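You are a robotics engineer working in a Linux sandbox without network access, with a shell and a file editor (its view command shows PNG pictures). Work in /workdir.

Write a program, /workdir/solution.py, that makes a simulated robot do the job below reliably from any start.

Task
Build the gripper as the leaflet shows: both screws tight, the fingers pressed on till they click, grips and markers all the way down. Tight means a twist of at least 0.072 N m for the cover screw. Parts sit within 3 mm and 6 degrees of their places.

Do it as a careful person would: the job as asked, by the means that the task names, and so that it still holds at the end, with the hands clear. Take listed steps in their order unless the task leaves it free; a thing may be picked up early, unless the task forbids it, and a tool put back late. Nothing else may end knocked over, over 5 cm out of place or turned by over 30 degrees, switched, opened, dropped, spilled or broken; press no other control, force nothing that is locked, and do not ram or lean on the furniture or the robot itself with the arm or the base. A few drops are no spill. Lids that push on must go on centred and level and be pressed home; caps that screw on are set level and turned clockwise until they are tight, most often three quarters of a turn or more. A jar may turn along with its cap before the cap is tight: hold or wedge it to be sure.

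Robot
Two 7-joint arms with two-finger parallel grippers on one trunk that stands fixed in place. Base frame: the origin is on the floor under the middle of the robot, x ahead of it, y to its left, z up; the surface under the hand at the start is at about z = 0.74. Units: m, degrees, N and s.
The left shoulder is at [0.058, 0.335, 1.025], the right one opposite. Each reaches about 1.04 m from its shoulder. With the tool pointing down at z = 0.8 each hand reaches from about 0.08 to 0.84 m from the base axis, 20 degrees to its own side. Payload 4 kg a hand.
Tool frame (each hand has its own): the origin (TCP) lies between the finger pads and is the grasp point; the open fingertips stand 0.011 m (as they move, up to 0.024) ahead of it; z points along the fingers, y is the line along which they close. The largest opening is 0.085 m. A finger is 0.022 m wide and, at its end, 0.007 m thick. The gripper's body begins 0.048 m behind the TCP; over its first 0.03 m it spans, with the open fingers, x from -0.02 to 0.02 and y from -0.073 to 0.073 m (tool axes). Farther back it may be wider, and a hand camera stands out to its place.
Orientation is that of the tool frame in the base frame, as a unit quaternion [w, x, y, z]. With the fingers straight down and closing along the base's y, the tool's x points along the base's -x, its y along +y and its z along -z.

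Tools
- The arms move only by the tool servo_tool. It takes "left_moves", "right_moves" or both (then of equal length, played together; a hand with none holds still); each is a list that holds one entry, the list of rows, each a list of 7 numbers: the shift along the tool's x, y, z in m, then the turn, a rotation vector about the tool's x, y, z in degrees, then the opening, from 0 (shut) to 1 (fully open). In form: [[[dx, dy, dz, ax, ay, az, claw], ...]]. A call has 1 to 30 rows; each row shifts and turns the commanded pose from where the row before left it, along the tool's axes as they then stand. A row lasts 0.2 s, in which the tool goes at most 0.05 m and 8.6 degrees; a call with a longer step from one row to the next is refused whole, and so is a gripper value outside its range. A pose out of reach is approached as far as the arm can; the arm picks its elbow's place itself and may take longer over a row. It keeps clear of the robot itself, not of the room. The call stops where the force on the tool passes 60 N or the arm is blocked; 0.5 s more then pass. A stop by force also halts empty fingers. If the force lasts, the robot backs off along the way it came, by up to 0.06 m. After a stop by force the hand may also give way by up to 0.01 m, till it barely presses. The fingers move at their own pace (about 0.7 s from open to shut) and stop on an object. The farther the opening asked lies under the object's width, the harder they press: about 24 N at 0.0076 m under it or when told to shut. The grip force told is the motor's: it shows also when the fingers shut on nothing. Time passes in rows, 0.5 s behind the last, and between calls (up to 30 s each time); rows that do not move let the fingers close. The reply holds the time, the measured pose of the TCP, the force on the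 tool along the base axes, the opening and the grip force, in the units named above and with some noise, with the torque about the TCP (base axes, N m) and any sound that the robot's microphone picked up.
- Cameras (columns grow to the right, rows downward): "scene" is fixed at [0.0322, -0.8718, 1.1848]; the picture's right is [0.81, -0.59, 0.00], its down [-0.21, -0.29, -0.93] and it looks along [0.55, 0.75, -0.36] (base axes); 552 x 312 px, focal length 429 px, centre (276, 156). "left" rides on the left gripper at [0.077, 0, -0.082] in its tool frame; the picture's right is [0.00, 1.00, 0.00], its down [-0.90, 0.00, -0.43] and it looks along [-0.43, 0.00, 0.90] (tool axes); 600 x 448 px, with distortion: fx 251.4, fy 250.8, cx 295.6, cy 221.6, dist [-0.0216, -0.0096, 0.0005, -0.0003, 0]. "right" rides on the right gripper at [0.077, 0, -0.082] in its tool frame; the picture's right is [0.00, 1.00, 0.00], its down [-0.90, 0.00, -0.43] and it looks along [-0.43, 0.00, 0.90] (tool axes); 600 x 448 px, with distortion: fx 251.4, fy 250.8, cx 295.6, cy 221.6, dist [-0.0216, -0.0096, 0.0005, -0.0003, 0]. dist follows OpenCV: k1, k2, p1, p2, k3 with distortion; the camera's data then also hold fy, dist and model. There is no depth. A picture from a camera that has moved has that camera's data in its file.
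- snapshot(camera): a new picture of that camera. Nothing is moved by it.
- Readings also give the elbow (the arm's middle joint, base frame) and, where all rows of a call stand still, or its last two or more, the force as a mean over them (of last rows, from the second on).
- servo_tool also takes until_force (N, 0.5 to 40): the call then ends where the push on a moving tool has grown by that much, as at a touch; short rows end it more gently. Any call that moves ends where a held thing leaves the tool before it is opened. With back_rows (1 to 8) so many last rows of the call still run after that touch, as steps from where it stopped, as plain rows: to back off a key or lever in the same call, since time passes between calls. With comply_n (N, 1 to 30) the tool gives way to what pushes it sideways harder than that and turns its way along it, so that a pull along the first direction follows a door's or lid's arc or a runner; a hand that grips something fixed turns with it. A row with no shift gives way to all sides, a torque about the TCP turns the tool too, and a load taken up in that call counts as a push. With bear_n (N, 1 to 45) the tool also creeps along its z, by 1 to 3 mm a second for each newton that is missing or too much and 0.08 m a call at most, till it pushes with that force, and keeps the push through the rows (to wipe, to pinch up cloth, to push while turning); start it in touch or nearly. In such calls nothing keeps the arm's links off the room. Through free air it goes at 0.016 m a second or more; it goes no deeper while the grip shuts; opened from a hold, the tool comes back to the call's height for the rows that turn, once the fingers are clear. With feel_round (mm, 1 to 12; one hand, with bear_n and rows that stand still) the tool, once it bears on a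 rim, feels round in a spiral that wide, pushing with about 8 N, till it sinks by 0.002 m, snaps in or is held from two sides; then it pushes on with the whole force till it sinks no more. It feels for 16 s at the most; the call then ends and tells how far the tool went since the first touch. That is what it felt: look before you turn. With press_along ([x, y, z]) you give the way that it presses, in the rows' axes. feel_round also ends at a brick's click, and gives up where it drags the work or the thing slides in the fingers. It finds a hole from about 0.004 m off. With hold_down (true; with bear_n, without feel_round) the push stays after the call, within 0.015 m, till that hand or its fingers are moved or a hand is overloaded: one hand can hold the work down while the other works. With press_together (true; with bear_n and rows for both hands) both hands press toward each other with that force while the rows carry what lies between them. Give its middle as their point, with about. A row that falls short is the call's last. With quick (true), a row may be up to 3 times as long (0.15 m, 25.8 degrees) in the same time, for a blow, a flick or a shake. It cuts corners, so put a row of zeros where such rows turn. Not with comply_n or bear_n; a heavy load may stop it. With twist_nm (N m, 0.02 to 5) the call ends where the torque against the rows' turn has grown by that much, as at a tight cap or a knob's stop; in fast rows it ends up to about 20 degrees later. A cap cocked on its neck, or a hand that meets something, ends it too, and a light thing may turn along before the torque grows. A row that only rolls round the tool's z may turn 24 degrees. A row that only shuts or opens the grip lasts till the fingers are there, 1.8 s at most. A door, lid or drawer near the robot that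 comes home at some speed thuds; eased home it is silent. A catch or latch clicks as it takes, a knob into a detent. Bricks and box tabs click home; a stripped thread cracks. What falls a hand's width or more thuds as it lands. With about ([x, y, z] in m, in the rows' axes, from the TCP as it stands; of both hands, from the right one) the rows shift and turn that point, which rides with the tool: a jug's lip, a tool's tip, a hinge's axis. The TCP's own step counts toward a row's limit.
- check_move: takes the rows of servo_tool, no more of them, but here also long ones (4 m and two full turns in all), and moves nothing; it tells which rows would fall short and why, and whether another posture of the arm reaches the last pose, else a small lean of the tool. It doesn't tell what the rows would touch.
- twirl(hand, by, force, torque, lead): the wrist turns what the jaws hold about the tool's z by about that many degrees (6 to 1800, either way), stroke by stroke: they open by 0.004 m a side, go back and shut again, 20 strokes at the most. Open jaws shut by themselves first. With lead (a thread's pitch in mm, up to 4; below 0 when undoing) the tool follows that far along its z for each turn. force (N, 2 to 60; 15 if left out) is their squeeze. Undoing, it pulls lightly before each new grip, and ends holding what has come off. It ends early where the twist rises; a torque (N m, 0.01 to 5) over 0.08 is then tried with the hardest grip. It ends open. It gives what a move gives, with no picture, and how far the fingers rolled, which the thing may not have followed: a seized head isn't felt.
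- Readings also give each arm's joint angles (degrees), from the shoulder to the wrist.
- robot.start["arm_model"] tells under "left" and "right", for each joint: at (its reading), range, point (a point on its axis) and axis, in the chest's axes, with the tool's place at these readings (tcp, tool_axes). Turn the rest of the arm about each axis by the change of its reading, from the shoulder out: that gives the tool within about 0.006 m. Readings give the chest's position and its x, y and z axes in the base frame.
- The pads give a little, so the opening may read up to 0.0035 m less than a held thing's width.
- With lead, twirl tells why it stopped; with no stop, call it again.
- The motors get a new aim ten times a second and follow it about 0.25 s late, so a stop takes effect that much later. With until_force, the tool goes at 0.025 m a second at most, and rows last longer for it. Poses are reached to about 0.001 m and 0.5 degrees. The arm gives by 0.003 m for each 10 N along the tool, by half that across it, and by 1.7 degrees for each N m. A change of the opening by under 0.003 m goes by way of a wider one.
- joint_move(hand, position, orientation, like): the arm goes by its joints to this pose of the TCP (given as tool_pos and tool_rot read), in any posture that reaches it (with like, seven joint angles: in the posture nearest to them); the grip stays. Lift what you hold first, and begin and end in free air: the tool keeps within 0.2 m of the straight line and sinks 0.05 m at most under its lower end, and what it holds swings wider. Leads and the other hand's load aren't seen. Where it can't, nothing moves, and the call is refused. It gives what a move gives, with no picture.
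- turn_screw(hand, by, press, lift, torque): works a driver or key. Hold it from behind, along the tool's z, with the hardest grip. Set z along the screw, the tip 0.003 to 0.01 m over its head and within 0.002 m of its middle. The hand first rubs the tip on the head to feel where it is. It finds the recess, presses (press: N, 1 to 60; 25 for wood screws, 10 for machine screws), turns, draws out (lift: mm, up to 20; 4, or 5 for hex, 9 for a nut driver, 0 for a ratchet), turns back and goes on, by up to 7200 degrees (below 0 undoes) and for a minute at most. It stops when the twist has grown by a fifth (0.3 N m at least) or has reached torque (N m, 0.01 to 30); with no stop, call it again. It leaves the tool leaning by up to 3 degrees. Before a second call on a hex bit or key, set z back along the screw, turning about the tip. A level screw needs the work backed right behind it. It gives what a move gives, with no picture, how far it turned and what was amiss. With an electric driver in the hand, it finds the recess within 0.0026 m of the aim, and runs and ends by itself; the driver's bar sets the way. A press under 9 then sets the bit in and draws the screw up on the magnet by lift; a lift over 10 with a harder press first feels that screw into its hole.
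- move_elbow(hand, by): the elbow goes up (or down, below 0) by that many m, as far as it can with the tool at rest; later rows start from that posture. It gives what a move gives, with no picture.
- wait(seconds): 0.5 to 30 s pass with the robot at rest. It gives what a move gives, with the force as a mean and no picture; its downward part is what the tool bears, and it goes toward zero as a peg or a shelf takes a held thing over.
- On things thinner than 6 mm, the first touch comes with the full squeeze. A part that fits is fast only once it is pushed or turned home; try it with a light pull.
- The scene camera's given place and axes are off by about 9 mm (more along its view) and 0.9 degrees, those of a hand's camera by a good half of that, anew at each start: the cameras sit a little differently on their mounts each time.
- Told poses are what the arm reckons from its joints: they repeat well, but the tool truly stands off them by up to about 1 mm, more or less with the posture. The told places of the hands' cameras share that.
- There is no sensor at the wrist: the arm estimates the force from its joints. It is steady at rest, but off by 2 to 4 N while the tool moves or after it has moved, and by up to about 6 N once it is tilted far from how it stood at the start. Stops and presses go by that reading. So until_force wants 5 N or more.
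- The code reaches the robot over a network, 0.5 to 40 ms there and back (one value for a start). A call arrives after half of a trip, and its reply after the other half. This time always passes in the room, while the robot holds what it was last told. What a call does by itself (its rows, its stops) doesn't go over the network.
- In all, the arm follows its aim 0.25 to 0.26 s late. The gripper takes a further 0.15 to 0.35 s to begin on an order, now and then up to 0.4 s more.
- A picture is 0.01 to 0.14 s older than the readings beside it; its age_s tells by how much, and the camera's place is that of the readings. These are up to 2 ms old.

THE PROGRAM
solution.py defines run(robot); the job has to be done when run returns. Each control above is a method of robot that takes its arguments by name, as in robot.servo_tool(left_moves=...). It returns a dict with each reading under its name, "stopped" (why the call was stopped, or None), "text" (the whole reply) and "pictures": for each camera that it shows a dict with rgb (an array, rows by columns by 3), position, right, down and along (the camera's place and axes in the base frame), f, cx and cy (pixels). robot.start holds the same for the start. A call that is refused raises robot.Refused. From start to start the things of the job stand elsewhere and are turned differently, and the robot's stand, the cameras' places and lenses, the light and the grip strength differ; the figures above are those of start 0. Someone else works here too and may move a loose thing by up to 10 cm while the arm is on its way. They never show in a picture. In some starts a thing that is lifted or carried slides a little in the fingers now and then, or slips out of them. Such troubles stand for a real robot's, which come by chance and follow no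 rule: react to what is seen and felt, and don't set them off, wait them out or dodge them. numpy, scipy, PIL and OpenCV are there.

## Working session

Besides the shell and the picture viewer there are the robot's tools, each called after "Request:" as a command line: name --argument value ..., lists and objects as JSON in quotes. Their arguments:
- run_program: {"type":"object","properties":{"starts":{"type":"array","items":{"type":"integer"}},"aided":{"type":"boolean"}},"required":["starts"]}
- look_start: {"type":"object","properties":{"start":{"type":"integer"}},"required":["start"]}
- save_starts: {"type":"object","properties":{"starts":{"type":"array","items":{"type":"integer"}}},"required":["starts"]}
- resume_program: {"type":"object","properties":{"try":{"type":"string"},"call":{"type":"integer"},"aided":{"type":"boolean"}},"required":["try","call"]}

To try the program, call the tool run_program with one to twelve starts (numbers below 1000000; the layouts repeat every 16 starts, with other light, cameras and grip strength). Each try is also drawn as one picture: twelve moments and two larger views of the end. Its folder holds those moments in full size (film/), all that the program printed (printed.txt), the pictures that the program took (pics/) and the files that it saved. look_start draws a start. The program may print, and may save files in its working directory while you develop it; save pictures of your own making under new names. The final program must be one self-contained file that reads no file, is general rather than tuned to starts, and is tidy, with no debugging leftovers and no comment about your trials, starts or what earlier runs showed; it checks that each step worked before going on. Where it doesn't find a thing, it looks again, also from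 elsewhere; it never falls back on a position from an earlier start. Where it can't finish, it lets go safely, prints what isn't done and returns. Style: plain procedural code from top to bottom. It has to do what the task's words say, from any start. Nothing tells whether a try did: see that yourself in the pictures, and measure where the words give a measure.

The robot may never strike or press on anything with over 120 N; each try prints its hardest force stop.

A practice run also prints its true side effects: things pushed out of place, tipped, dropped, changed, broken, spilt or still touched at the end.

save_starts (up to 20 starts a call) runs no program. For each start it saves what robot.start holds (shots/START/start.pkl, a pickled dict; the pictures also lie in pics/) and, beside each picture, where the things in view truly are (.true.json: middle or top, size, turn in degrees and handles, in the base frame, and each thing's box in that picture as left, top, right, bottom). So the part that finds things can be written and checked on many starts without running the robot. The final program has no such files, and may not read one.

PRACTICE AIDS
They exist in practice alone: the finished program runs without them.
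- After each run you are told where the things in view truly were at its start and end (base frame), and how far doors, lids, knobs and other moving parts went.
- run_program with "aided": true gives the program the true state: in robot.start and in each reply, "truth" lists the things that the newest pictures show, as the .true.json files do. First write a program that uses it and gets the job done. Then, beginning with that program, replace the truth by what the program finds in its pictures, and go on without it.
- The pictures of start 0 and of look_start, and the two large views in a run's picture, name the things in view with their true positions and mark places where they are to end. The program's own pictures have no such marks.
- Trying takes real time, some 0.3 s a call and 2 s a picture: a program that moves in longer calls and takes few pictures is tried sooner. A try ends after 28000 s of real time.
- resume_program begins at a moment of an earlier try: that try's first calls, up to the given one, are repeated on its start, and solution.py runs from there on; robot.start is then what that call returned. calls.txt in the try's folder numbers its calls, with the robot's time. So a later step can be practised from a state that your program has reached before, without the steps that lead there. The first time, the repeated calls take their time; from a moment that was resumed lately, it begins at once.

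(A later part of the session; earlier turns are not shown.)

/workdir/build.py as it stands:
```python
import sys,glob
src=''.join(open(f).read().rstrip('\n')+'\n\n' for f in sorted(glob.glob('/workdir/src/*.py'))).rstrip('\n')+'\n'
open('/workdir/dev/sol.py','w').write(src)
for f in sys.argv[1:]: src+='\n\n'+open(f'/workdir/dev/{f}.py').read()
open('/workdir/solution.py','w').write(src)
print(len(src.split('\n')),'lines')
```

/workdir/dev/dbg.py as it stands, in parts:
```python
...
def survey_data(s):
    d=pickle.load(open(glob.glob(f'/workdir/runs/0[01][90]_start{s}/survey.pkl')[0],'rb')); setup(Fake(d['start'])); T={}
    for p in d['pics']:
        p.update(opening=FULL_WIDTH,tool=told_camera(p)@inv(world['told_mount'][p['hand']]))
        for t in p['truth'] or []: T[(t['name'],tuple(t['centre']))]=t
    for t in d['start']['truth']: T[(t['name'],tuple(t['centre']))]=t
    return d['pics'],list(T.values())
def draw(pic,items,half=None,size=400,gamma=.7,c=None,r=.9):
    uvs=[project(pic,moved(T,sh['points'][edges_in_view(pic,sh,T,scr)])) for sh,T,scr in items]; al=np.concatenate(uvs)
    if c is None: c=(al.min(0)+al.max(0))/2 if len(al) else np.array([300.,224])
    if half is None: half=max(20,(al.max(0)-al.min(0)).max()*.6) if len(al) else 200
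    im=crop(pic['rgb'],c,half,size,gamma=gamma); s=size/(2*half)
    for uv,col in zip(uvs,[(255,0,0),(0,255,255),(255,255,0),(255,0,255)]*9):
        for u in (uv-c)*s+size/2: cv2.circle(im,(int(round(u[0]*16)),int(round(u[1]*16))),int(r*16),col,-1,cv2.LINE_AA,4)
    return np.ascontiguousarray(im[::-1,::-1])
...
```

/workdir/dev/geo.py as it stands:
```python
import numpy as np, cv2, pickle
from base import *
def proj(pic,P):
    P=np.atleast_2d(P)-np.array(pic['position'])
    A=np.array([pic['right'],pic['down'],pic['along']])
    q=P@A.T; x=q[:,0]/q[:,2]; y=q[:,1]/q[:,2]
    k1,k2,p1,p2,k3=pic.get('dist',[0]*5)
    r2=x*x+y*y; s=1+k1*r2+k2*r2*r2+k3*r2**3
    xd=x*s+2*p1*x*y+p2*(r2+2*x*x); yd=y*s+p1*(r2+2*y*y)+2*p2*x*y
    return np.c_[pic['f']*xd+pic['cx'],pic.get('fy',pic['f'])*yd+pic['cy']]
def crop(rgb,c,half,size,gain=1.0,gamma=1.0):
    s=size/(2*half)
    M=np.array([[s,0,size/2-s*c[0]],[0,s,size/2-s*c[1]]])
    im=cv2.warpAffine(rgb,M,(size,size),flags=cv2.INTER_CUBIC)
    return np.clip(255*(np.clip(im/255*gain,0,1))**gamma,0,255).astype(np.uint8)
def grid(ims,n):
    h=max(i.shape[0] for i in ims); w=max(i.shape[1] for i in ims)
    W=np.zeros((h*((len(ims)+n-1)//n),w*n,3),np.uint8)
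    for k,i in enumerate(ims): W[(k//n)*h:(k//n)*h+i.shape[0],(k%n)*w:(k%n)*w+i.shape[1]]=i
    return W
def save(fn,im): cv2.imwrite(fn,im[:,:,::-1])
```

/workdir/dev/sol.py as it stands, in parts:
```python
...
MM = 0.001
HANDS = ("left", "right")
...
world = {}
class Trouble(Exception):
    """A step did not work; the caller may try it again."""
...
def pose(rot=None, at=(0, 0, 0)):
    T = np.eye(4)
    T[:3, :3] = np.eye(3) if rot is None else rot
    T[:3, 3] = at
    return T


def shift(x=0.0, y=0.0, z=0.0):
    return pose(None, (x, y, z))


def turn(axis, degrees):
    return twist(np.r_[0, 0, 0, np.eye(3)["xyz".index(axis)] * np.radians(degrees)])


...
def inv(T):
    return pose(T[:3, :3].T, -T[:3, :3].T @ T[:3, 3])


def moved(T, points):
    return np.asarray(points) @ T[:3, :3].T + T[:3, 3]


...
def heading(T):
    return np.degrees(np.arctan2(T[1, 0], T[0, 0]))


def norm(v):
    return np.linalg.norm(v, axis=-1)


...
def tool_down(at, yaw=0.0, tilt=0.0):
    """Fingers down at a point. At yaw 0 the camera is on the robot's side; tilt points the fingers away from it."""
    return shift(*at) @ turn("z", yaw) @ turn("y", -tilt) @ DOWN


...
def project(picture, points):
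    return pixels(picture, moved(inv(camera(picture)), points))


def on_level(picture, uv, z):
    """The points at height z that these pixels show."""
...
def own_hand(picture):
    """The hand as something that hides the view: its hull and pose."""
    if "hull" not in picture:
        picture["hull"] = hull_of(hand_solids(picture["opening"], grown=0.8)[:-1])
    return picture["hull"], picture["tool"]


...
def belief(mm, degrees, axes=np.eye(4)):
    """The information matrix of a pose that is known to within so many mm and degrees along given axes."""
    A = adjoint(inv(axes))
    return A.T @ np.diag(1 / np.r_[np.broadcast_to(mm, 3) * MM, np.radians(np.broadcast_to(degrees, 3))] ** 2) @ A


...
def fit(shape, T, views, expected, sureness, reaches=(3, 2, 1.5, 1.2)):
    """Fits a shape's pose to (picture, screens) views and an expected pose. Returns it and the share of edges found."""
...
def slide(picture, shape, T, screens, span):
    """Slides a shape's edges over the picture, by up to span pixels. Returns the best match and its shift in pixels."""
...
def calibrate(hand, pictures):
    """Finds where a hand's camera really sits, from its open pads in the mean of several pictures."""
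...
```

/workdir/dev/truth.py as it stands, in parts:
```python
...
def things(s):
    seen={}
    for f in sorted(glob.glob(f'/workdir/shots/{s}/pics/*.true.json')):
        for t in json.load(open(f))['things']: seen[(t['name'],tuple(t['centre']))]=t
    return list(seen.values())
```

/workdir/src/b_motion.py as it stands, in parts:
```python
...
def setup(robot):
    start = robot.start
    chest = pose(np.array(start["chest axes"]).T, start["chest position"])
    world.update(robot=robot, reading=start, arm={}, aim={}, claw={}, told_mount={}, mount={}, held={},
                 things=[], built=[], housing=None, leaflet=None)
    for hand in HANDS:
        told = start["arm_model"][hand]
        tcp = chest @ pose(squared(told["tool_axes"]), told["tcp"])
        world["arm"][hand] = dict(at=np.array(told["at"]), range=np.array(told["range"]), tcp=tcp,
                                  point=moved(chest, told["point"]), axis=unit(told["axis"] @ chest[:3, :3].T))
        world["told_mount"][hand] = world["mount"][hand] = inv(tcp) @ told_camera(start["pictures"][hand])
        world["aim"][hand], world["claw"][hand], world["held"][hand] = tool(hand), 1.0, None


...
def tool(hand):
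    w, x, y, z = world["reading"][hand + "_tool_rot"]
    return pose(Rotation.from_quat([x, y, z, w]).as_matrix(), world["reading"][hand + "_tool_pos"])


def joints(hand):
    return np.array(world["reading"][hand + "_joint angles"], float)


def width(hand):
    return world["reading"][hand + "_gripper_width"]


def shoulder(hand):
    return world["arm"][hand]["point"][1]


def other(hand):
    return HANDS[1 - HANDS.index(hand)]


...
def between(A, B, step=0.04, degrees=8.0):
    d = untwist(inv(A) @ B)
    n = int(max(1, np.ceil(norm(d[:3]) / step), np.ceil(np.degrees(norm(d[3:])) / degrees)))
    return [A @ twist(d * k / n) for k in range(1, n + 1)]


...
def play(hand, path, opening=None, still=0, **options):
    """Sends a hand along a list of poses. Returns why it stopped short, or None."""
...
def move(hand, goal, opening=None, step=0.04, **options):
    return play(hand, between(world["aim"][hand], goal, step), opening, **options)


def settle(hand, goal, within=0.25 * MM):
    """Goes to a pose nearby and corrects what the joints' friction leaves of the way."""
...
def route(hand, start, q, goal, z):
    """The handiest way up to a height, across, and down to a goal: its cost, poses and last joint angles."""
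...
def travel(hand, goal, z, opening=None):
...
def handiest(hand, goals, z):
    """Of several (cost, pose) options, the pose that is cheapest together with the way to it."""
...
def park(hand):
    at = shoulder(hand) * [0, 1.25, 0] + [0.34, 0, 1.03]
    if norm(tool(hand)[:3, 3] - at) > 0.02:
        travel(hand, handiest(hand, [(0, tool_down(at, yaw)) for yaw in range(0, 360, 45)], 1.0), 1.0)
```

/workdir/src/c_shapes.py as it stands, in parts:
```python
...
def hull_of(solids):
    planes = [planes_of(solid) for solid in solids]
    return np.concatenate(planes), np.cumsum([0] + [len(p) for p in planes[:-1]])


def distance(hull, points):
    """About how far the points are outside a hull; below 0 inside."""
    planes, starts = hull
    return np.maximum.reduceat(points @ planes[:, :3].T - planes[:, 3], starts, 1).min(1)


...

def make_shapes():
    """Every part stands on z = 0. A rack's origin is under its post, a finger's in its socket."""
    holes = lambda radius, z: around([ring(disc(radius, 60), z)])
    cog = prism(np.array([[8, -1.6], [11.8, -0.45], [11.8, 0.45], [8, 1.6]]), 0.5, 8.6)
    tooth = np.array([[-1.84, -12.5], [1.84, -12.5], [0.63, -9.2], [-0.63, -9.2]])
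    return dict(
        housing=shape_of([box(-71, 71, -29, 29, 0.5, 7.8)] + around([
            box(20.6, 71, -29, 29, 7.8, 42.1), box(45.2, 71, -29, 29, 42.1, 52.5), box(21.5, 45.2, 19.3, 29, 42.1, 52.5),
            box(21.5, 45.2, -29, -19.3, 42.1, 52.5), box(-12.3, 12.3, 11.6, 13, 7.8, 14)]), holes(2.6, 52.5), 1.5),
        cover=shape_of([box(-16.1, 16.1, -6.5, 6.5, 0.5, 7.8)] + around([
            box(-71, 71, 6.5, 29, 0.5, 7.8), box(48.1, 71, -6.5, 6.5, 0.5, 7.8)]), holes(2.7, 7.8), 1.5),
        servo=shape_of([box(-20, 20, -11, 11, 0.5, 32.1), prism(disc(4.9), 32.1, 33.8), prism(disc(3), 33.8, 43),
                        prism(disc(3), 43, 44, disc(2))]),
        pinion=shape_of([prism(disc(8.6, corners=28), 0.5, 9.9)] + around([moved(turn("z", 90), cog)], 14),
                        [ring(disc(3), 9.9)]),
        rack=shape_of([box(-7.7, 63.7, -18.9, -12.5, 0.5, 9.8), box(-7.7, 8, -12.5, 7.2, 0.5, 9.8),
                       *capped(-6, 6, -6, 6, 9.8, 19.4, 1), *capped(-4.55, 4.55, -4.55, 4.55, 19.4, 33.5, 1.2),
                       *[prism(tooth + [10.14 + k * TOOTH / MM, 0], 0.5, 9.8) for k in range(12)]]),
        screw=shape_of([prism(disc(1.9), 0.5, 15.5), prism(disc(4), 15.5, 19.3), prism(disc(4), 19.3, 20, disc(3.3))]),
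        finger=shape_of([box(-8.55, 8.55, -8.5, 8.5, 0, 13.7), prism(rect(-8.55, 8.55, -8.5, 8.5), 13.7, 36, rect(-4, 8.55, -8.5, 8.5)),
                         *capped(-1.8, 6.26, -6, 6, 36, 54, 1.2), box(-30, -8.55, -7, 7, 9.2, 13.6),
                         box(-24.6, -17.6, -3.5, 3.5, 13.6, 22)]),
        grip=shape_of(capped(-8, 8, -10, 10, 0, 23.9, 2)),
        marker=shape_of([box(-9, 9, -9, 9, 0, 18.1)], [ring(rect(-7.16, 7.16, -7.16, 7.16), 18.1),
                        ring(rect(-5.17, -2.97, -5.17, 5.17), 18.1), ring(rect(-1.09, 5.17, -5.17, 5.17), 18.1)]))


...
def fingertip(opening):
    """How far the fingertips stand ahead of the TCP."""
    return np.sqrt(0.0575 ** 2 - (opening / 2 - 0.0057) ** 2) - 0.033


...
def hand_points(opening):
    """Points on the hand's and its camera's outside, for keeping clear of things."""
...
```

```bash
cd /workdir
python - <<'E'
s=open('/workdir/src/c_shapes.py').read()
s=s.replace('''def make_shapes():''','''def merged(pieces):
    """One shape made of several (shape, pose) pieces."""
    solids = [moved(T, solid) for shape, T in pieces for solid in shape["solids"]]
    whole = dict(solids=solids, hull=hull_of(solids), corners=np.concatenate(solids))
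    whole["rounded"] = np.concatenate([shape["rounded"] for shape, _ in pieces])
    for key in ("points", "skin", "along", "face", "mate"):
        whole[key] = np.concatenate([shape[key] @ T[:3, :3].T + T[:3, 3] * (key in ("points", "skin")) for shape, T in pieces])
    return whole


def make_shapes():''')
open('/workdir/src/c_shapes.py','w').write(s)
s=open('/workdir/src/b_motion.py').read()
s=s.replace("things=[], built=[], housing=None, leaflet=None)","shapes=make_shapes(), things=[], built=[], table=0.739)")
open('/workdir/src/b_motion.py','w').write(s)
E
cat > src/f_handle.py <<'E'

# ---------------------------------------------------------------- the parts and their places

# turns: how many ways round a part looks the same. grasps: x, y and height of the fingertips, the hand's turn, the width.
PARTS = dict(
    housing=dict(turns=2, grasps=[(x, 0, 20, 0, 58) for x in (32, -32)]),
    servo=dict(turns=2, grasps=[(0, 0, 17, 0, 22)]),
    pinion=dict(turns=14, grasps=[(0, 0, 1.8, 90, 23)]),
    rack=dict(turns=1, grasps=[(0, 0, 20.5, yaw, 9.1) for yaw in (90, 270)]),
    cover=dict(turns=2, grasps=[(0, 0, 1.8, 0, 58)]),
    screw=dict(turns=12, grasps=[(0, 0, 16.3, 0, 8)]),
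    finger=dict(turns=1, grasps=[(1, 0, 14, yaw, 17) for yaw in (0, 180)]),
    grip=dict(turns=2, grasps=[(0, 0, 6, 0, 20), (0, 0, 6, 90, 16)]),
    marker=dict(turns=1, grasps=[(x, 0, 6, yaw, 18) for x in (0, -3, 3) for yaw in (0, 180)]))


def shape(thing):
    return thing.get("whole") or world["shapes"][thing["kind"]]


def alike(kind):
    return [turn("z", 360 * k / PARTS[kind]["turns"]) for k in range(PARTS[kind]["turns"])]


def housing():
    return next(thing for thing in world["things"] if thing["kind"] == "housing")


def rebuild():
    """Makes the housing and what is fitted to it one thing."""
    pieces = [(world["shapes"]["housing"], np.eye(4))] + [(shape(part), part["seat"]) for part in world["built"]]
    housing()["whole"] = merged(pieces)


def screens(picture, *but):
    """What can hide something in a picture: the hand, what it holds, and the things near by."""
    found = [own_hand(picture)]
    held = world["held"][picture["hand"]]
    if held and not any(held is thing for thing in but):
        found.append((shape(held)["hull"], picture["tool"] @ held["in_hand"]))
    spot = but[0]["pose"][:3, 3]
    return found + [(shape(thing)["hull"], thing["pose"]) for thing in world["things"]
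                    if norm(thing["pose"][:3, 3] - spot) < 0.16 and not any(thing is one for one in but)]


def clearance(T, points, *but):
    """The least distance between points that ride with a pose and the known things."""
    least = 0.1
    for thing in world["things"]:
        if norm(thing["pose"][:3, 3] - T[:3, 3]) < 0.2 + np.abs(shape(thing)["corners"]).max() and not any(thing is one for one in but):
            least = min(least, distance(shape(thing)["hull"], moved(inv(thing["pose"]) @ T, points)).min())
    return least


def cruise():
    """A height of the TCP at which the hand and its load pass over all the parts."""
    return max([world["table"] + 0.055] + [moved(thing["pose"], shape(thing)["corners"])[:, 2].max()
                                          for thing in world["things"] if thing["kind"] in PARTS]) + 0.075


def grasp_pose(grasp):
    x, y, z, yaw, wide = grasp
    return tool_down((x * MM, y * MM, z * MM + fingertip(wide * MM)), yaw)


def crowding(gap):
    return np.inf if gap < 0.8 * MM else 3 * max(0.0, 1 - gap / 0.008) ** 2


def effort(hand, T):
    if norm((T @ shift(z=-0.31))[:3, 3] - shoulder(hand)) > 0.74:
        return np.inf
    return route(hand, world["aim"][hand], joints(hand), T, cruise())[0]


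def plan_pick(thing, seat):
    """The best hand, tool pose, width and opening to take a thing so that it can be put on its seat."""
    best = np.inf, None
    for grasp in PARTS[thing["kind"]]["grasps"]:
        wide, holds = grasp[4] * MM, [S @ grasp_pose(grasp) for S in alike(thing["kind"])]
        points = {extra: hand_points(wide + extra) for extra in (0.022, 0.012, 0.006)}
        taking = [min((crowding(clearance(thing["pose"] @ G, points[extra], thing)) + (0.022 - extra) * 60, -extra)
                      for extra in points) for G in holds]
        putting = [crowding(clearance(seat @ G, points[0.006], thing)) for G in holds]
        for hand in HANDS:
            cost, extra, k = min((cost + effort(hand, thing["pose"] @ G) if cost < np.inf else cost, extra, k)
                                 for k, (G, (cost, extra)) in enumerate(zip(holds, taking)))
            if cost < best[0]:
                cost += min(more + effort(hand, seat @ G) if more < np.inf else more for G, more in zip(holds, putting))
                best = min(best, (cost, (hand, holds[k], wide, wide - extra)), key=lambda option: option[0])
    return best[1]


def on_table(T):
    """The pose that a thing would have if it stood level on the table."""
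    return shift(T[0, 3], T[1, 3], world["table"]) @ turn("z", heading(T))


def search(picture, thing, poses, span):
    """Slides a thing over a picture from each of several poses; returns the poses that match, the best first."""
    found, hiding = [], screens(picture, thing)
    for T in poses:
        match, step = slide(picture, shape(thing), T, hiding, span)
        middle = moved(T, shape(thing)["corners"].mean(0))
        found.append((match, shift(*on_level(picture, project(picture, middle) + step, middle[2])[0] - middle) @ T))
    return [T for match, T in sorted(found, key=lambda result: -result[0])]


def measure(thing, pictures, start=None, reaches=(3, 2, 1.5, 1.2)):
    """Fits the pose of a thing on the table to pictures; returns the pose and the share of its edges found."""
    T = thing["pose"] if start is None else start
    views = [(picture, screens(picture, thing)) for picture in pictures]
    return fit(shape(thing), T, views, on_table(T), belief([20, 20, 1.2], [1.5, 1.5, 20]), reaches)


def relocate(thing, picture):
    """Looks for a thing about where it is believed to be, and notes its pose."""
    starts = search(picture, thing, [thing["pose"] @ turn("z", a) for a in (0, -8, 8, -16, 16)], 14)[:3]
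    T, support = max((measure(thing, [picture], T) for T in starts), key=lambda result: result[1])
    say("relocate", thing, T, support)
    if support < 0.4:
        raise Trouble("the " + thing["kind"] + " is not where it was")
    thing["pose"] = T


def pick(thing, hand, hold, wide, opening):
    park(other(hand))
    travel(hand, thing["pose"] @ hold @ shift(z=-0.065), cruise(), opening)
    above = look(hand)
    relocate(thing, above)
    move(hand, thing["pose"] @ hold @ shift(z=-0.02))
    if move(hand, thing["pose"] @ hold @ shift(z=-0.003), step=0.004, until_force=8, still=1):
        raise Trouble("something is in the fingers' way")
    T, support = measure(thing, [above, look(hand)])
    say("between", thing, T, support)
    thing["pose"] = T
    settle(hand, T @ hold)
    play(hand, [], 0.0, still=2)
    say("width", width(hand), wide)
    if not -3.5 * MM < width(hand) - wide < 1.5 * MM:
        play(hand, [], opening, still=2)
        raise Trouble("the fingers did not close on the " + thing["kind"])
    thing["in_hand"] = inv(tool(hand)) @ T
    thing["in_hand"][1, 3] = inv(hold)[1, 3]
    world["things"] = [one for one in world["things"] if one is not thing]
    world["held"][hand] = thing
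    move(hand, shift(z=0.02) @ world["aim"][hand], step=0.007)


def check_hold(hand, picture):
    thing = world["held"][hand]
    thing["pose"] = picture["tool"] @ thing["in_hand"]
    sureness = belief([1.5, 0.3, 0.3], [0.7, 2, 1.5], inv(thing["in_hand"]) @ shift(z=0.015))
    T, support = fit(shape(thing), thing["pose"], [(picture, screens(picture, thing))], thing["pose"], sureness)
    say("hold", thing, T, support, picture["tool"])
    thing["in_hand"] = inv(picture["tool"]) @ T


def check_work(pictures, parent=None):
    base = housing()
    views = [(picture, screens(picture, base)) for picture in pictures]
    T, support = fit(shape(base), base["pose"], views, base["pose"], belief([5, 5, 0.5], [0.3, 0.3, 5]))
    say("work", base, T, support)
    base["pose"] = T
    if parent:
        check_part(parent, pictures, belief([0.6, 0.4, 0.15], [0.4, 0.4, 1.5]))


def check_part(part, pictures, sureness):
    base = housing()
    rest = merged([(world["shapes"]["housing"], np.eye(4))] + [(shape(one), one["seat"]) for one in world["built"] if one is not part])
    part["pose"] = base["pose"] @ part["seat"]
    views = [(picture, screens(picture, base) + [(rest["hull"], base["pose"])]) for picture in pictures]
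    T, support = fit(shape(part), part["pose"], views, part["pose"], sureness)
    say("part", part, T, support, base["pose"])
    part["seat"] = inv(base["pose"]) @ T
    rebuild()
    return support
E
cat > dev/h_base.py <<'E'
import pickle,sys,time,os
NAMES={'gripper housing':'housing','servo':'servo','pinion':'pinion','jaw rack':'rack','slotted cover':'cover','finger grip':'grip','finger marker':'marker','cover screw':'screw','gripper finger':'finger'}
OFFS={'rack':(-28.0,5.85),'finger':(10.7,0)}
LOG=[]; CALLS=[0]; TRUTH={}
def true_pose(t):
    k=NAMES[t['name']]; o=OFFS.get(k,(0,0))
    return shift(t['centre'][0],t['centre'][1],t['foot_top_z'][0])@turn('z',t['yaw'])@shift(o[0]*MM,o[1]*MM)
def f6(T): return ' '.join('%.2f'%v for v in np.r_[T[:3,3]*1e3,Rotation.from_matrix(T[:3,:3]).as_rotvec(degrees=True)])
def say(tag,*a):
    if a and isinstance(a[0],dict):
        thing,T,sup=a[:3]; F=a[3] if len(a)>3 else None
        d=inv(thing['pose'])@T if F is None else inv(F)@T@inv(thing['pose'])@F
        if F is not None: d[:3,3]=(inv(F)@T)[:3,3]-(inv(F)@thing['pose'])[:3,3]
        print(CALLS[0],tag,thing['kind'],'sup %.2f'%sup,'d',f6(d),'| at',f6(T if F is None else inv(F)@T))
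        LOG.append((CALLS[0],tag,thing['kind'],T,sup,thing['pose']))
    else: print(CALLS[0],tag,*[np.round(v,4) if isinstance(v,(float,np.ndarray)) else v for v in a])
class Spy:
    def __init__(s,robot): s.robot=robot; s.start=robot.start; s.Refused=robot.Refused
    def __getattr__(s,name):
        def call(**kw):
            r=getattr(s.robot,name)(**kw); CALLS[0]+=1
            if 'truth' in r: TRUTH['now']=r['truth']
            for l in r.get('text','').split('\n'):
                if l and not l.startswith(('left_','right_','t:','chest','truth','stopped: None')) and name!='snapshot': print(CALLS[0],'   >',l[:250])
            return r
        return call
_look=look
def look(hand):
    p=_look(hand); os.makedirs('p',exist_ok=True)
    st=dict(things=[(t['kind'],t['pose']) for t in world['things']],built=[(t['kind'],t['seat']) for t in world['built']],held={h:(t['kind'],t['in_hand']) for h,t in world['held'].items() if t},mount=dict(world['mount']),table=world['table'])
    pickle.dump(dict(p,state=st,truth=TRUTH.get('now')),open('p/%04d.pkl'%CALLS[0],'wb')); return p
def checkpoint(tag):
    pickle.dump({k:v for k,v in world.items() if k not in ('robot',)}|{'calls':CALLS[0]},open('ck_%s.pkl'%tag,'wb')); print(CALLS[0],'== checkpoint',tag,'t',world['reading']['t'])
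    pickle.dump(LOG,open('log.pkl','wb'))
def restore(robot,path):
    world.update(pickle.load(open(path,'rb'))); CALLS[0]=world.pop('calls'); world['robot']=Spy(robot); world['shapes']=make_shapes()
def truth_survey():
    T={}
    for hand,ys in (('right',(-.38,-.12)),('left',(.36,.12))):
        park(other(hand)); pics=[]
        for x,z,y in ((.45,.96,ys[0]),(.66,.96,ys[0]),(.66,.96,ys[1]),(.45,.96,ys[1])):
            travel(hand,handiest(hand,[(abs(yaw)/30,tool_down((x,y,z),yaw)) for yaw in (0,-15,15,-30,30,-60,60)],z),z); pics.append(look(hand))
            for t in TRUTH['now']:
                if t['name'] in NAMES: T[(t['name'],tuple(t['centre']))]=t
        print('cal',calibrate(hand,pics))
    world['things']=[dict(kind=NAMES[t['name']],pose=true_pose(t)) for t in T.values()]
E
cat > dev/h_proto.py <<'E'
def force(hand): return np.array(world['reading'][hand+'_contact_force'])
def put(hand,parent,rel,depth,press):
    thing=world['held'][hand]; kind=thing['kind']
    seat=lambda: housing()['pose']@(parent['seat'] if parent else np.eye(4))@rel
    pts=hand_points(width(hand)+.008)
    opts=[(crowding(clearance(seat()@S@inv(thing['in_hand']),pts))+effort(hand,seat()@S@inv(thing['in_hand'])),k) for k,S in enumerate(alike(kind))]
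    rel=rel@alike(kind)[min(opts)[1]]
    goal=lambda h: seat()@shift(z=h)@inv(thing['in_hand'])
    side=goal(depth+.045)@shift(-.01,.065 if kind=='cover' else .04)
    travel(hand,side,cruise()); a=look(hand); check_hold(hand,a); check_work([a],parent)
    move(hand,goal(depth+.045)); move(hand,goal(depth+.008),still=1); b=look(hand); check_hold(hand,b); check_work([a,b],parent)
    settle(hand,goal(depth+.0015)); f0=force(hand)
    off=lambda: f6(inv(seat())@tool(hand)@thing['in_hand'])
    say('entry',off(),f0)
    why=play(hand,between(world['aim'][hand],goal(-.002),.0012),until_force=7,still=1); say('down',why,off(),force(hand)-f0)
    if press:
        for k in range(1):
            why=play(hand,between(world['aim'][hand],goal(-.012),.001),until_force=press,still=1); say('press',why,off(),force(hand)-f0,width(hand))
    thing['seat']=inv(housing()['pose'])@seat()
    return thing
def release(hand):
    thing=world['held'][hand]; look(hand)
    play(hand,[],width(hand)+.008,still=2); world['held'][hand]=None; world['built'].append(thing); rebuild()
    move(hand,shift(z=.02)@world['aim'][hand],step=.01); move(hand,world['aim'][hand]@shift(0,0,-.025),still=1); a=look(hand); check_work([a]); check_part(thing,[a],belief([1,1,.5],[1,1,3]))
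def step(kind,parent,rel,depth,press=0):
    thing=min((t for t in world['things'] if t['kind']==kind),key=lambda t:norm(t['pose'][:3,3]-housing()['pose'][:3,3]))
    seat=housing()['pose']@(parent['seat'] if parent else np.eye(4))@rel
    plan=plan_pick(thing,seat); print('=====',kind,plan[0],plan[2:]); pick(thing,*plan); put(plan[0],parent,rel,depth*MM,press); return plan[0]
def run(robot):
    setup(Spy(robot)); truth_survey(); checkpoint('survey')
    h=housing(); goal=shift(h['pose'][0,3]+.03,h['pose'][1,3],h['pose'][2,3])@turn('z',heading(h['pose'])-22)
    try:
        hd=step('servo',None,shift(z=7.8*MM),45); release(hd); servo=world['built'][-1]; checkpoint('servo')
        hd=step('pinion',servo,shift(z=34*MM)@turn('z',-heading(servo['seat'])),10); release(hd); checkpoint('pinion')
        racks=[]
        for a in (0,180):
            hd=step('rack',None,turn('z',a)@shift(-36*MM,0,42.1*MM),10.5); release(hd); racks.append(world['built'][-1]); checkpoint('rack%d'%a)
        hd=step('cover',None,shift(z=52.5*MM),23.5); release(hd); cover=world['built'][-1]; checkpoint('cover')
        hd=step('screw',cover,shift(60*MM,0,-7.7*MM),15.5); checkpoint('screw_in')
    finally: pickle.dump(LOG,open('log.pkl','wb'))
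E
python build.py h_base h_proto
```

```text
910 lines
```

Request:
run_program --starts '[4]' --aided true

```text
start 4: the program crashed; ended at 234 s after 171 calls; force stops 0; side effects: none; picture: runs/011_start4/film.png
truly, at the start (base frame, m): gripper housing middle [0.45, -0.001, 0.766], turned 18.0 degrees; servo middle [0.453, -0.114, 0.762], turned -145.0 degrees; pinion middle [0.397, -0.099, 0.743], turned 73.0 degrees; jaw rack middle [0.675, 0.029, 0.757], turned -53.0 degrees; jaw rack middle [0.591, 0.005, 0.757], turned 88.0 degrees; slotted cover middle [0.672, 0.15, 0.744], turned 165.0 degrees; finger grip middle [0.45, 0.339, 0.752], turned 113.0 degrees; finger marker middle [0.563, -0.063, 0.749], turned -87.0 degrees; finger grip middle [0.384, 0.285, 0.75], turned 59.0 degrees; finger marker middle [0.754, -0.038, 0.749], turned -13.0 degrees; cover screw middle [0.582, -0.221, 0.75], turned 54.0 degrees; cover screw middle [0.554, -0.361, 0.75], turned 151.0 degrees; gripper finger middle [0.712, -0.109, 0.767], turned 42.0 degrees; gripper finger middle [0.566, 0.305, 0.767], turned -165.0 degrees; cross screwdriver middle [0.709, -0.275, 0.755], turned 170.0 degrees; rover battery middle [0.509, -0.48, 0.753], turned -90.0 degrees
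truly, at the end (base frame, m): gripper housing middle [0.45, -0.001, 0.766], turned 18.0 degrees; servo middle [0.45, -0.001, 0.77], turned -162.0 degrees; jaw rack middle [0.455, 0.007, 0.799], turned -163.0 degrees; jaw rack middle [0.444, -0.01, 0.799], turned 18.0 degrees; slotted cover middle [0.449, -0.002, 0.797], turned -162.0 degrees; finger grip middle [0.45, 0.339, 0.752], turned 113.0 degrees; finger marker middle [0.563, -0.063, 0.749], turned -87.0 degrees; finger grip middle [0.384, 0.285, 0.75], turned 59.0 degrees; finger marker middle [0.754, -0.038, 0.749], turned -13.0 degrees; cover screw middle [0.582, -0.221, 0.75], turned 54.0 degrees; cover screw middle [0.554, -0.361, 0.75], turned 151.0 degrees; gripper finger middle [0.712, -0.109, 0.767], turned 42.0 degrees; gripper finger middle [0.566, 0.305, 0.767], turned -165.0 degrees; rover battery middle [0.509, -0.48, 0.753], turned -90.0 degrees; gear motor middle [0.509, -0.591, 0.751], turned 90.0 degrees; rover wheel middle [0.596, -0.591, 0.772], turned 0.0 degrees
d 0.30 -0.59 -0.09 0.04 0.01 0.03 | at 449.56 -1.83 739.30 -0.16 -0.61 18.07
157    > left joints allow a turn about the tool's z of: [280.0, -160.0]
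158    > left joints allow a turn about the tool's z of: [280.0, -160.0]
159 hold cover sup 0.92 d -0.01 0.00 0.01 -0.26 0.07 -0.01 | at 0.74 -0.00 21.76 0.08 179.92 -0.38
159 work housing sup 0.71 d 0.11 -0.19 -0.13 -0.07 -0.05 0.08 | at 449.73 -1.98 739.17 -0.22 -0.68 18.15
160    > left joints allow a turn about the tool's z of: [280.0, -160.0]
161    > left joints allow a turn about the tool's z of: [280.0, -160.0]
162    > left joints allow a turn about the tool's z of: [280.0, -160.0]
163    > left joints allow a turn about the tool's z of: [280.0, -160.0]
164    > left joints allow a turn about the tool's z of: [280.0, -160.0]
165    > left joints allow a turn about the tool's z of: [280.0, -160.0]
165 entry 0.75 -0.17 24.80 0.27 0.04 -0.16 [-0.8 -0.3 -2.5]
166    > left joints allow a turn about the tool's z of: [280.0, -160.0]
166    > stopped in row 24 (left hand): the force on the tool changed by as much as was asked; the commanded pose now lies on the row's line, as far along as the tool got
166 down stopped in row 24 (left hand): the force on the tool changed by as much as was asked; the commanded pose now lies on the row's line, as far along as the tool got 0.76 0.16 0.89 0.16 0.06 -0.16 [0.6 0.  2.5]
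168    > left joints allow a turn about the tool's z of: [280.0, -160.0]
169    > left joints allow a turn about the tool's z of: [280.0, -160.0]
170    > left joints allow a turn about the tool's z of: [280.0, -160.0]
171 work housing sup 0.73 d -0.90 -1.12 -0.05 0.09 0.27 -0.08 | at 449.23 -3.33 739.12 -0.18 -0.40 18.08
171 part cover sup 0.94 d 0.05 0.05 0.32 0.02 0.07 -0.01 | at 0.05 0.05 52.82 0.11 -0.03 179.99
171 == checkpoint cover t 233.8
Traceback (most recent call last):
  File "solution.py", line 908, in run
    hd=step('screw',cover,shift(60*MM,0,-7.7*MM),15.5); checkpoint('screw_in')
  File "solution.py", line 897, in step
    plan=plan_pick(thing,seat); print('=====',kind,plan[0],plan[2:]); pick(thing,*plan); put(plan[0],parent,rel,depth*MM,press); return plan[0]
                                                   ~~~~^^^
TypeError: 'NoneType' object is not subscriptable
```

```bash
cd /workdir; grep -v "joints allow" runs/011_start4/printed.txt | cut -c1-210 | head -120; sed -i "s/('left_','right_','t:','chest','truth','stopped: None')/('left_','right_','t:','chest','truth','stopped: None','left joints allow','right joints allow')/" dev/h_base.py
```

```text
cal 0.8869324
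13    > left hand out of reach, approached as far as the arm can: row 1
cal 0.9778895
23 == checkpoint survey t 57.3
===== servo left (0.022, 0.044)
25 relocate servo sup 0.90 d -0.07 0.38 -0.90 0.63 -0.44 -0.03 | at 453.27 -114.27 739.10 -0.31 -0.97 -145.02
28 between servo sup 0.91 d -0.06 -0.16 0.82 -0.37 0.37 0.18 | at 453.23 -114.09 739.92 0.01 -0.36 -144.84
34 width 0.0221 0.022
37 hold servo sup 0.87 d -0.28 0.03 0.18 -0.12 0.04 0.05 | at -0.10 0.03 41.67 179.67 0.08 -0.13
37 work housing sup 0.84 d -0.52 -0.30 -0.44 -0.11 0.03 0.16 | at 449.60 -1.45 739.56 -0.12 0.01 18.16
40 hold servo sup 0.85 d 0.13 0.05 -0.18 -0.12 -0.08 0.01 | at 0.02 0.07 41.48 179.55 0.10 0.00
40 work housing sup 0.87 d 0.09 0.09 -0.09 -0.10 -0.00 0.02 | at 449.65 -1.34 739.47 -0.22 -0.01 18.18
46 entry -0.82 -0.34 46.55 -0.20 0.07 0.28 [-1.   1.1 -2.9]
48    > stopped in row 12 (left hand): the force on the tool changed by as much as was asked; the commanded pose now lies on the row's line, as far along as the tool got
48 down stopped in row 12 (left hand): the force on the tool changed by as much as was asked; the commanded pose now lies on the row's line, as far along as the tool got -0.43 -0.23 0.75 -0.20 0.07 0.28 [ 1.4 -
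53 work housing sup 0.89 d -0.07 0.28 0.02 0.07 -0.03 -0.00 | at 449.50 -1.09 739.49 -0.14 -0.02 18.17
53 part servo sup 0.82 d -0.01 0.07 0.29 0.11 0.16 0.12 | at -0.01 0.07 8.09 -0.25 0.18 -179.88
53 == checkpoint servo t 93.1
===== pinion left (0.023, 0.045)
55 relocate pinion sup 0.87 d -1.12 0.38 0.47 -0.54 0.01 -0.32 | at 396.31 -99.96 738.47 -0.47 -0.33 72.68
58 between pinion sup 0.86 d 0.05 0.07 0.11 0.21 -0.31 -0.09 | at 396.26 -99.90 738.58 -0.09 -0.46 72.60
64 width 0.0236 0.023
67 hold pinion sup 0.84 d -0.37 -0.10 0.07 0.31 0.75 0.05 | at -0.66 -0.10 26.19 -20.22 -178.11 -0.23
67 work housing sup 0.89 d 0.08 -0.16 -0.10 -0.05 -0.02 -0.01 | at 449.62 -1.22 739.39 -0.19 -0.05 18.16
67 part servo sup 0.91 d 0.13 -0.02 -0.06 -0.02 0.14 0.52 | at 0.13 0.05 8.03 -0.47 0.14 -179.36
70 hold pinion sup 0.83 d -0.13 0.06 -0.07 -0.21 -0.73 -0.52 | at -0.78 -0.04 26.12 21.12 178.75 0.04
70 work housing sup 0.90 d -0.10 0.08 0.02 0.05 -0.01 -0.02 | at 449.50 -1.18 739.41 -0.14 -0.05 18.14
70 part servo sup 0.88 d -0.01 -0.01 -0.02 -0.12 0.15 -0.30 | at 0.12 0.04 8.01 -0.71 -0.04 -179.66
76 entry 0.26 0.40 11.16 -0.09 -0.05 0.14 [-0.3  0.1 -0.8]
77 down None -0.30 -0.68 0.95 -0.10 -0.31 0.14 [-0.6  0.8  6.5]
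82 work housing sup 0.79 d -0.09 0.04 0.00 0.12 0.04 -0.09 | at 449.40 -1.17 739.42 -0.03 0.01 18.05
82 part pinion sup 0.84 d -0.06 -0.46 0.34 0.20 -0.60 0.21 | at 0.32 -0.39 42.35 0.13 -0.19 26.15
82 == checkpoint pinion t 124.4
===== rack right (0.0091, 0.0311)
85 relocate rack sup 0.57 d -0.56 -0.09 -0.49 -0.84 -0.33 -0.03 | at 584.25 -23.34 739.51 -0.41 -0.91 87.97
88 between rack sup 0.53 d 0.06 -0.36 0.11 -1.73 0.14 0.07 | at 584.60 -23.29 739.62 -1.89 -2.13 88.02
95 width 0.0089 0.0091
98 hold rack sup 0.62 d 0.34 0.16 -0.28 -0.45 1.74 -0.05 | at 0.91 0.16 44.42 -126.69 -126.63 2.65
98 work housing sup 0.64 d 0.02 0.19 -0.73 -0.05 0.04 -0.17 | at 449.36 -0.98 738.69 -0.08 0.04 17.88
101 hold rack sup 0.64 d -0.22 0.12 0.19 -0.18 0.09 -0.13 | at 0.69 0.28 44.60 -126.87 -126.52 2.96
101 work housing sup 0.62 d 0.23 -0.33 0.19 -0.16 -0.06 -0.04 | at 449.68 -1.23 738.88 -0.23 -0.04 17.84
107 entry 0.51 -0.53 11.83 0.08 -0.27 0.23 [-0.9  0.5  1. ]
108    > stopped in row 13 (right hand): the force on the tool changed by as much as was asked; the commanded pose now lies on the row's line, as far along as the tool got
108 down stopped in row 13 (right hand): the force on the tool changed by as much as was asked; the commanded pose now lies on the row's line, as far along as the tool got -0.18 -0.17 0.83 -0.10 -0.41 0.24 [ 0.
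113 work housing sup 0.52 d -0.09 0.13 0.26 -0.15 -0.37 -0.08 | at 449.55 -1.13 739.14 -0.32 -0.43 17.76
113 part rack sup 0.51 d -0.60 0.56 0.18 0.73 -0.51 -0.09 | at -36.60 0.56 42.28 0.73 -0.51 -0.09
113 == checkpoint rack0 t 161.5
===== rack left (0.0091, 0.0311)
116 relocate rack sup 0.80 d 0.59 -0.97 -0.01 -0.37 0.38 0.03 | at 662.40 53.83 739.99 -0.16 0.52 -52.97
119 between rack sup 0.81 d -0.02 0.37 0.15 -0.05 -0.01 -0.11 | at 662.69 54.06 740.14 -0.21 0.53 -53.08
126 width 0.0089 0.0091
129 hold rack sup 0.74 d 0.08 -0.01 0.06 -0.01 -0.70 -0.11 | at 0.97 -0.01 45.81 127.56 126.32 0.67
129 work housing sup 0.78 d -0.77 -0.30 -0.14 -0.12 -0.08 0.48 | at 448.90 -1.65 739.00 -0.44 -0.53 18.25
132 hold rack sup 0.72 d 0.61 -0.05 -0.24 -0.07 0.56 0.25 | at 1.58 -0.06 45.57 127.53 126.84 -0.03
132 work housing sup 0.78 d -0.13 0.14 -0.13 -0.06 -0.13 -0.01 | at 448.74 -1.56 738.87 -0.47 -0.67 18.24
135 entry -0.27 0.07 12.12 0.05 0.09 -0.27 [ 0.7  0.4 -2.1]
136 down None -0.67 0.33 1.21 0.05 0.09 -0.27 [-0.8 -0.4  6.2]
141 work housing sup 0.69 d 0.41 0.07 0.51 0.27 0.00 -0.20 | at 449.10 -1.36 739.38 -0.20 -0.63 18.04
141 part rack sup 0.78 d -0.04 -0.25 0.49 0.55 0.03 -0.04 | at 35.96 -0.25 42.59 0.05 -0.86 179.96
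141 == checkpoint rack180 t 198.2
===== cover left (0.058, 0.08)
143 relocate cover sup 0.97 d 0.29 0.60 -0.19 -0.16 0.25 0.42 | at 671.56 149.50 739.81 -0.38 -0.18 165.42
146 between cover sup 0.96 d -0.13 0.04 0.11 0.03 0.04 -0.01 | at 671.68 149.43 739.92 -0.43 -0.13 165.41
153 width 0.058 0.058
156 hold cover sup 0.92 d 0.18 -0.01 0.16 0.14 -0.35 0.08 | at 0.75 -0.01 21.74 0.07 179.85 0.04
156 work housing sup 0.74 d 0.30 -0.59 -0.09 0.04 0.01 0.03 | at 449.56 -1.83 739.30 -0.16 -0.61 18.07
159 hold cover sup 0.92 d -0.01 0.00 0.01 -0.26 0.07 -0.01 | at 0.74 -0.00 21.76 0.08 179.92 -0.38
159 work housing sup 0.71 d 0.11 -0.19 -0.13 -0.07 -0.05 0.08 | at 449.73 -1.98 739.17 -0.22 -0.68 18.15
165 entry 0.75 -0.17 24.80 0.27 0.04 -0.16 [-0.8 -0.3 -2.5]
166    > stopped in row 24 (left hand): the force on the tool changed by as much as was asked; the commanded pose now lies on the row's line, as far along as the tool got
166 down stopped in row 24 (left hand): the force on the tool changed by as much as was asked; the commanded pose now lies on the row's line, as far along as the tool got 0.76 0.16 0.89 0.16 0.06 -0.16 [0.6 0. 
171 work housing sup 0.73 d -0.90 -1.12 -0.05 0.09 0.27 -0.08 | at 449.23 -3.33 739.12 -0.18 -0.40 18.08
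171 part cover sup 0.94 d 0.05 0.05 0.32 0.02 0.07 -0.01 | at 0.05 0.05 52.82 0.11 -0.03 179.99
171 == checkpoint cover t 233.8
Traceback (most recent call last):
  File "solution.py", line 908, in run
    hd=step('screw',cover,shift(60*MM,0,-7.7*MM),15.5); checkpoint('screw_in')
  File "solution.py", line 897, in step
    plan=plan_pick(thing,seat); print('=====',kind,plan[0],plan[2:]); pick(thing,*plan); put(plan[0],parent,rel,depth*MM,press); return plan[0]
                                                   ~~~~^^^
TypeError: 'NoneType' object is not subscriptable
```

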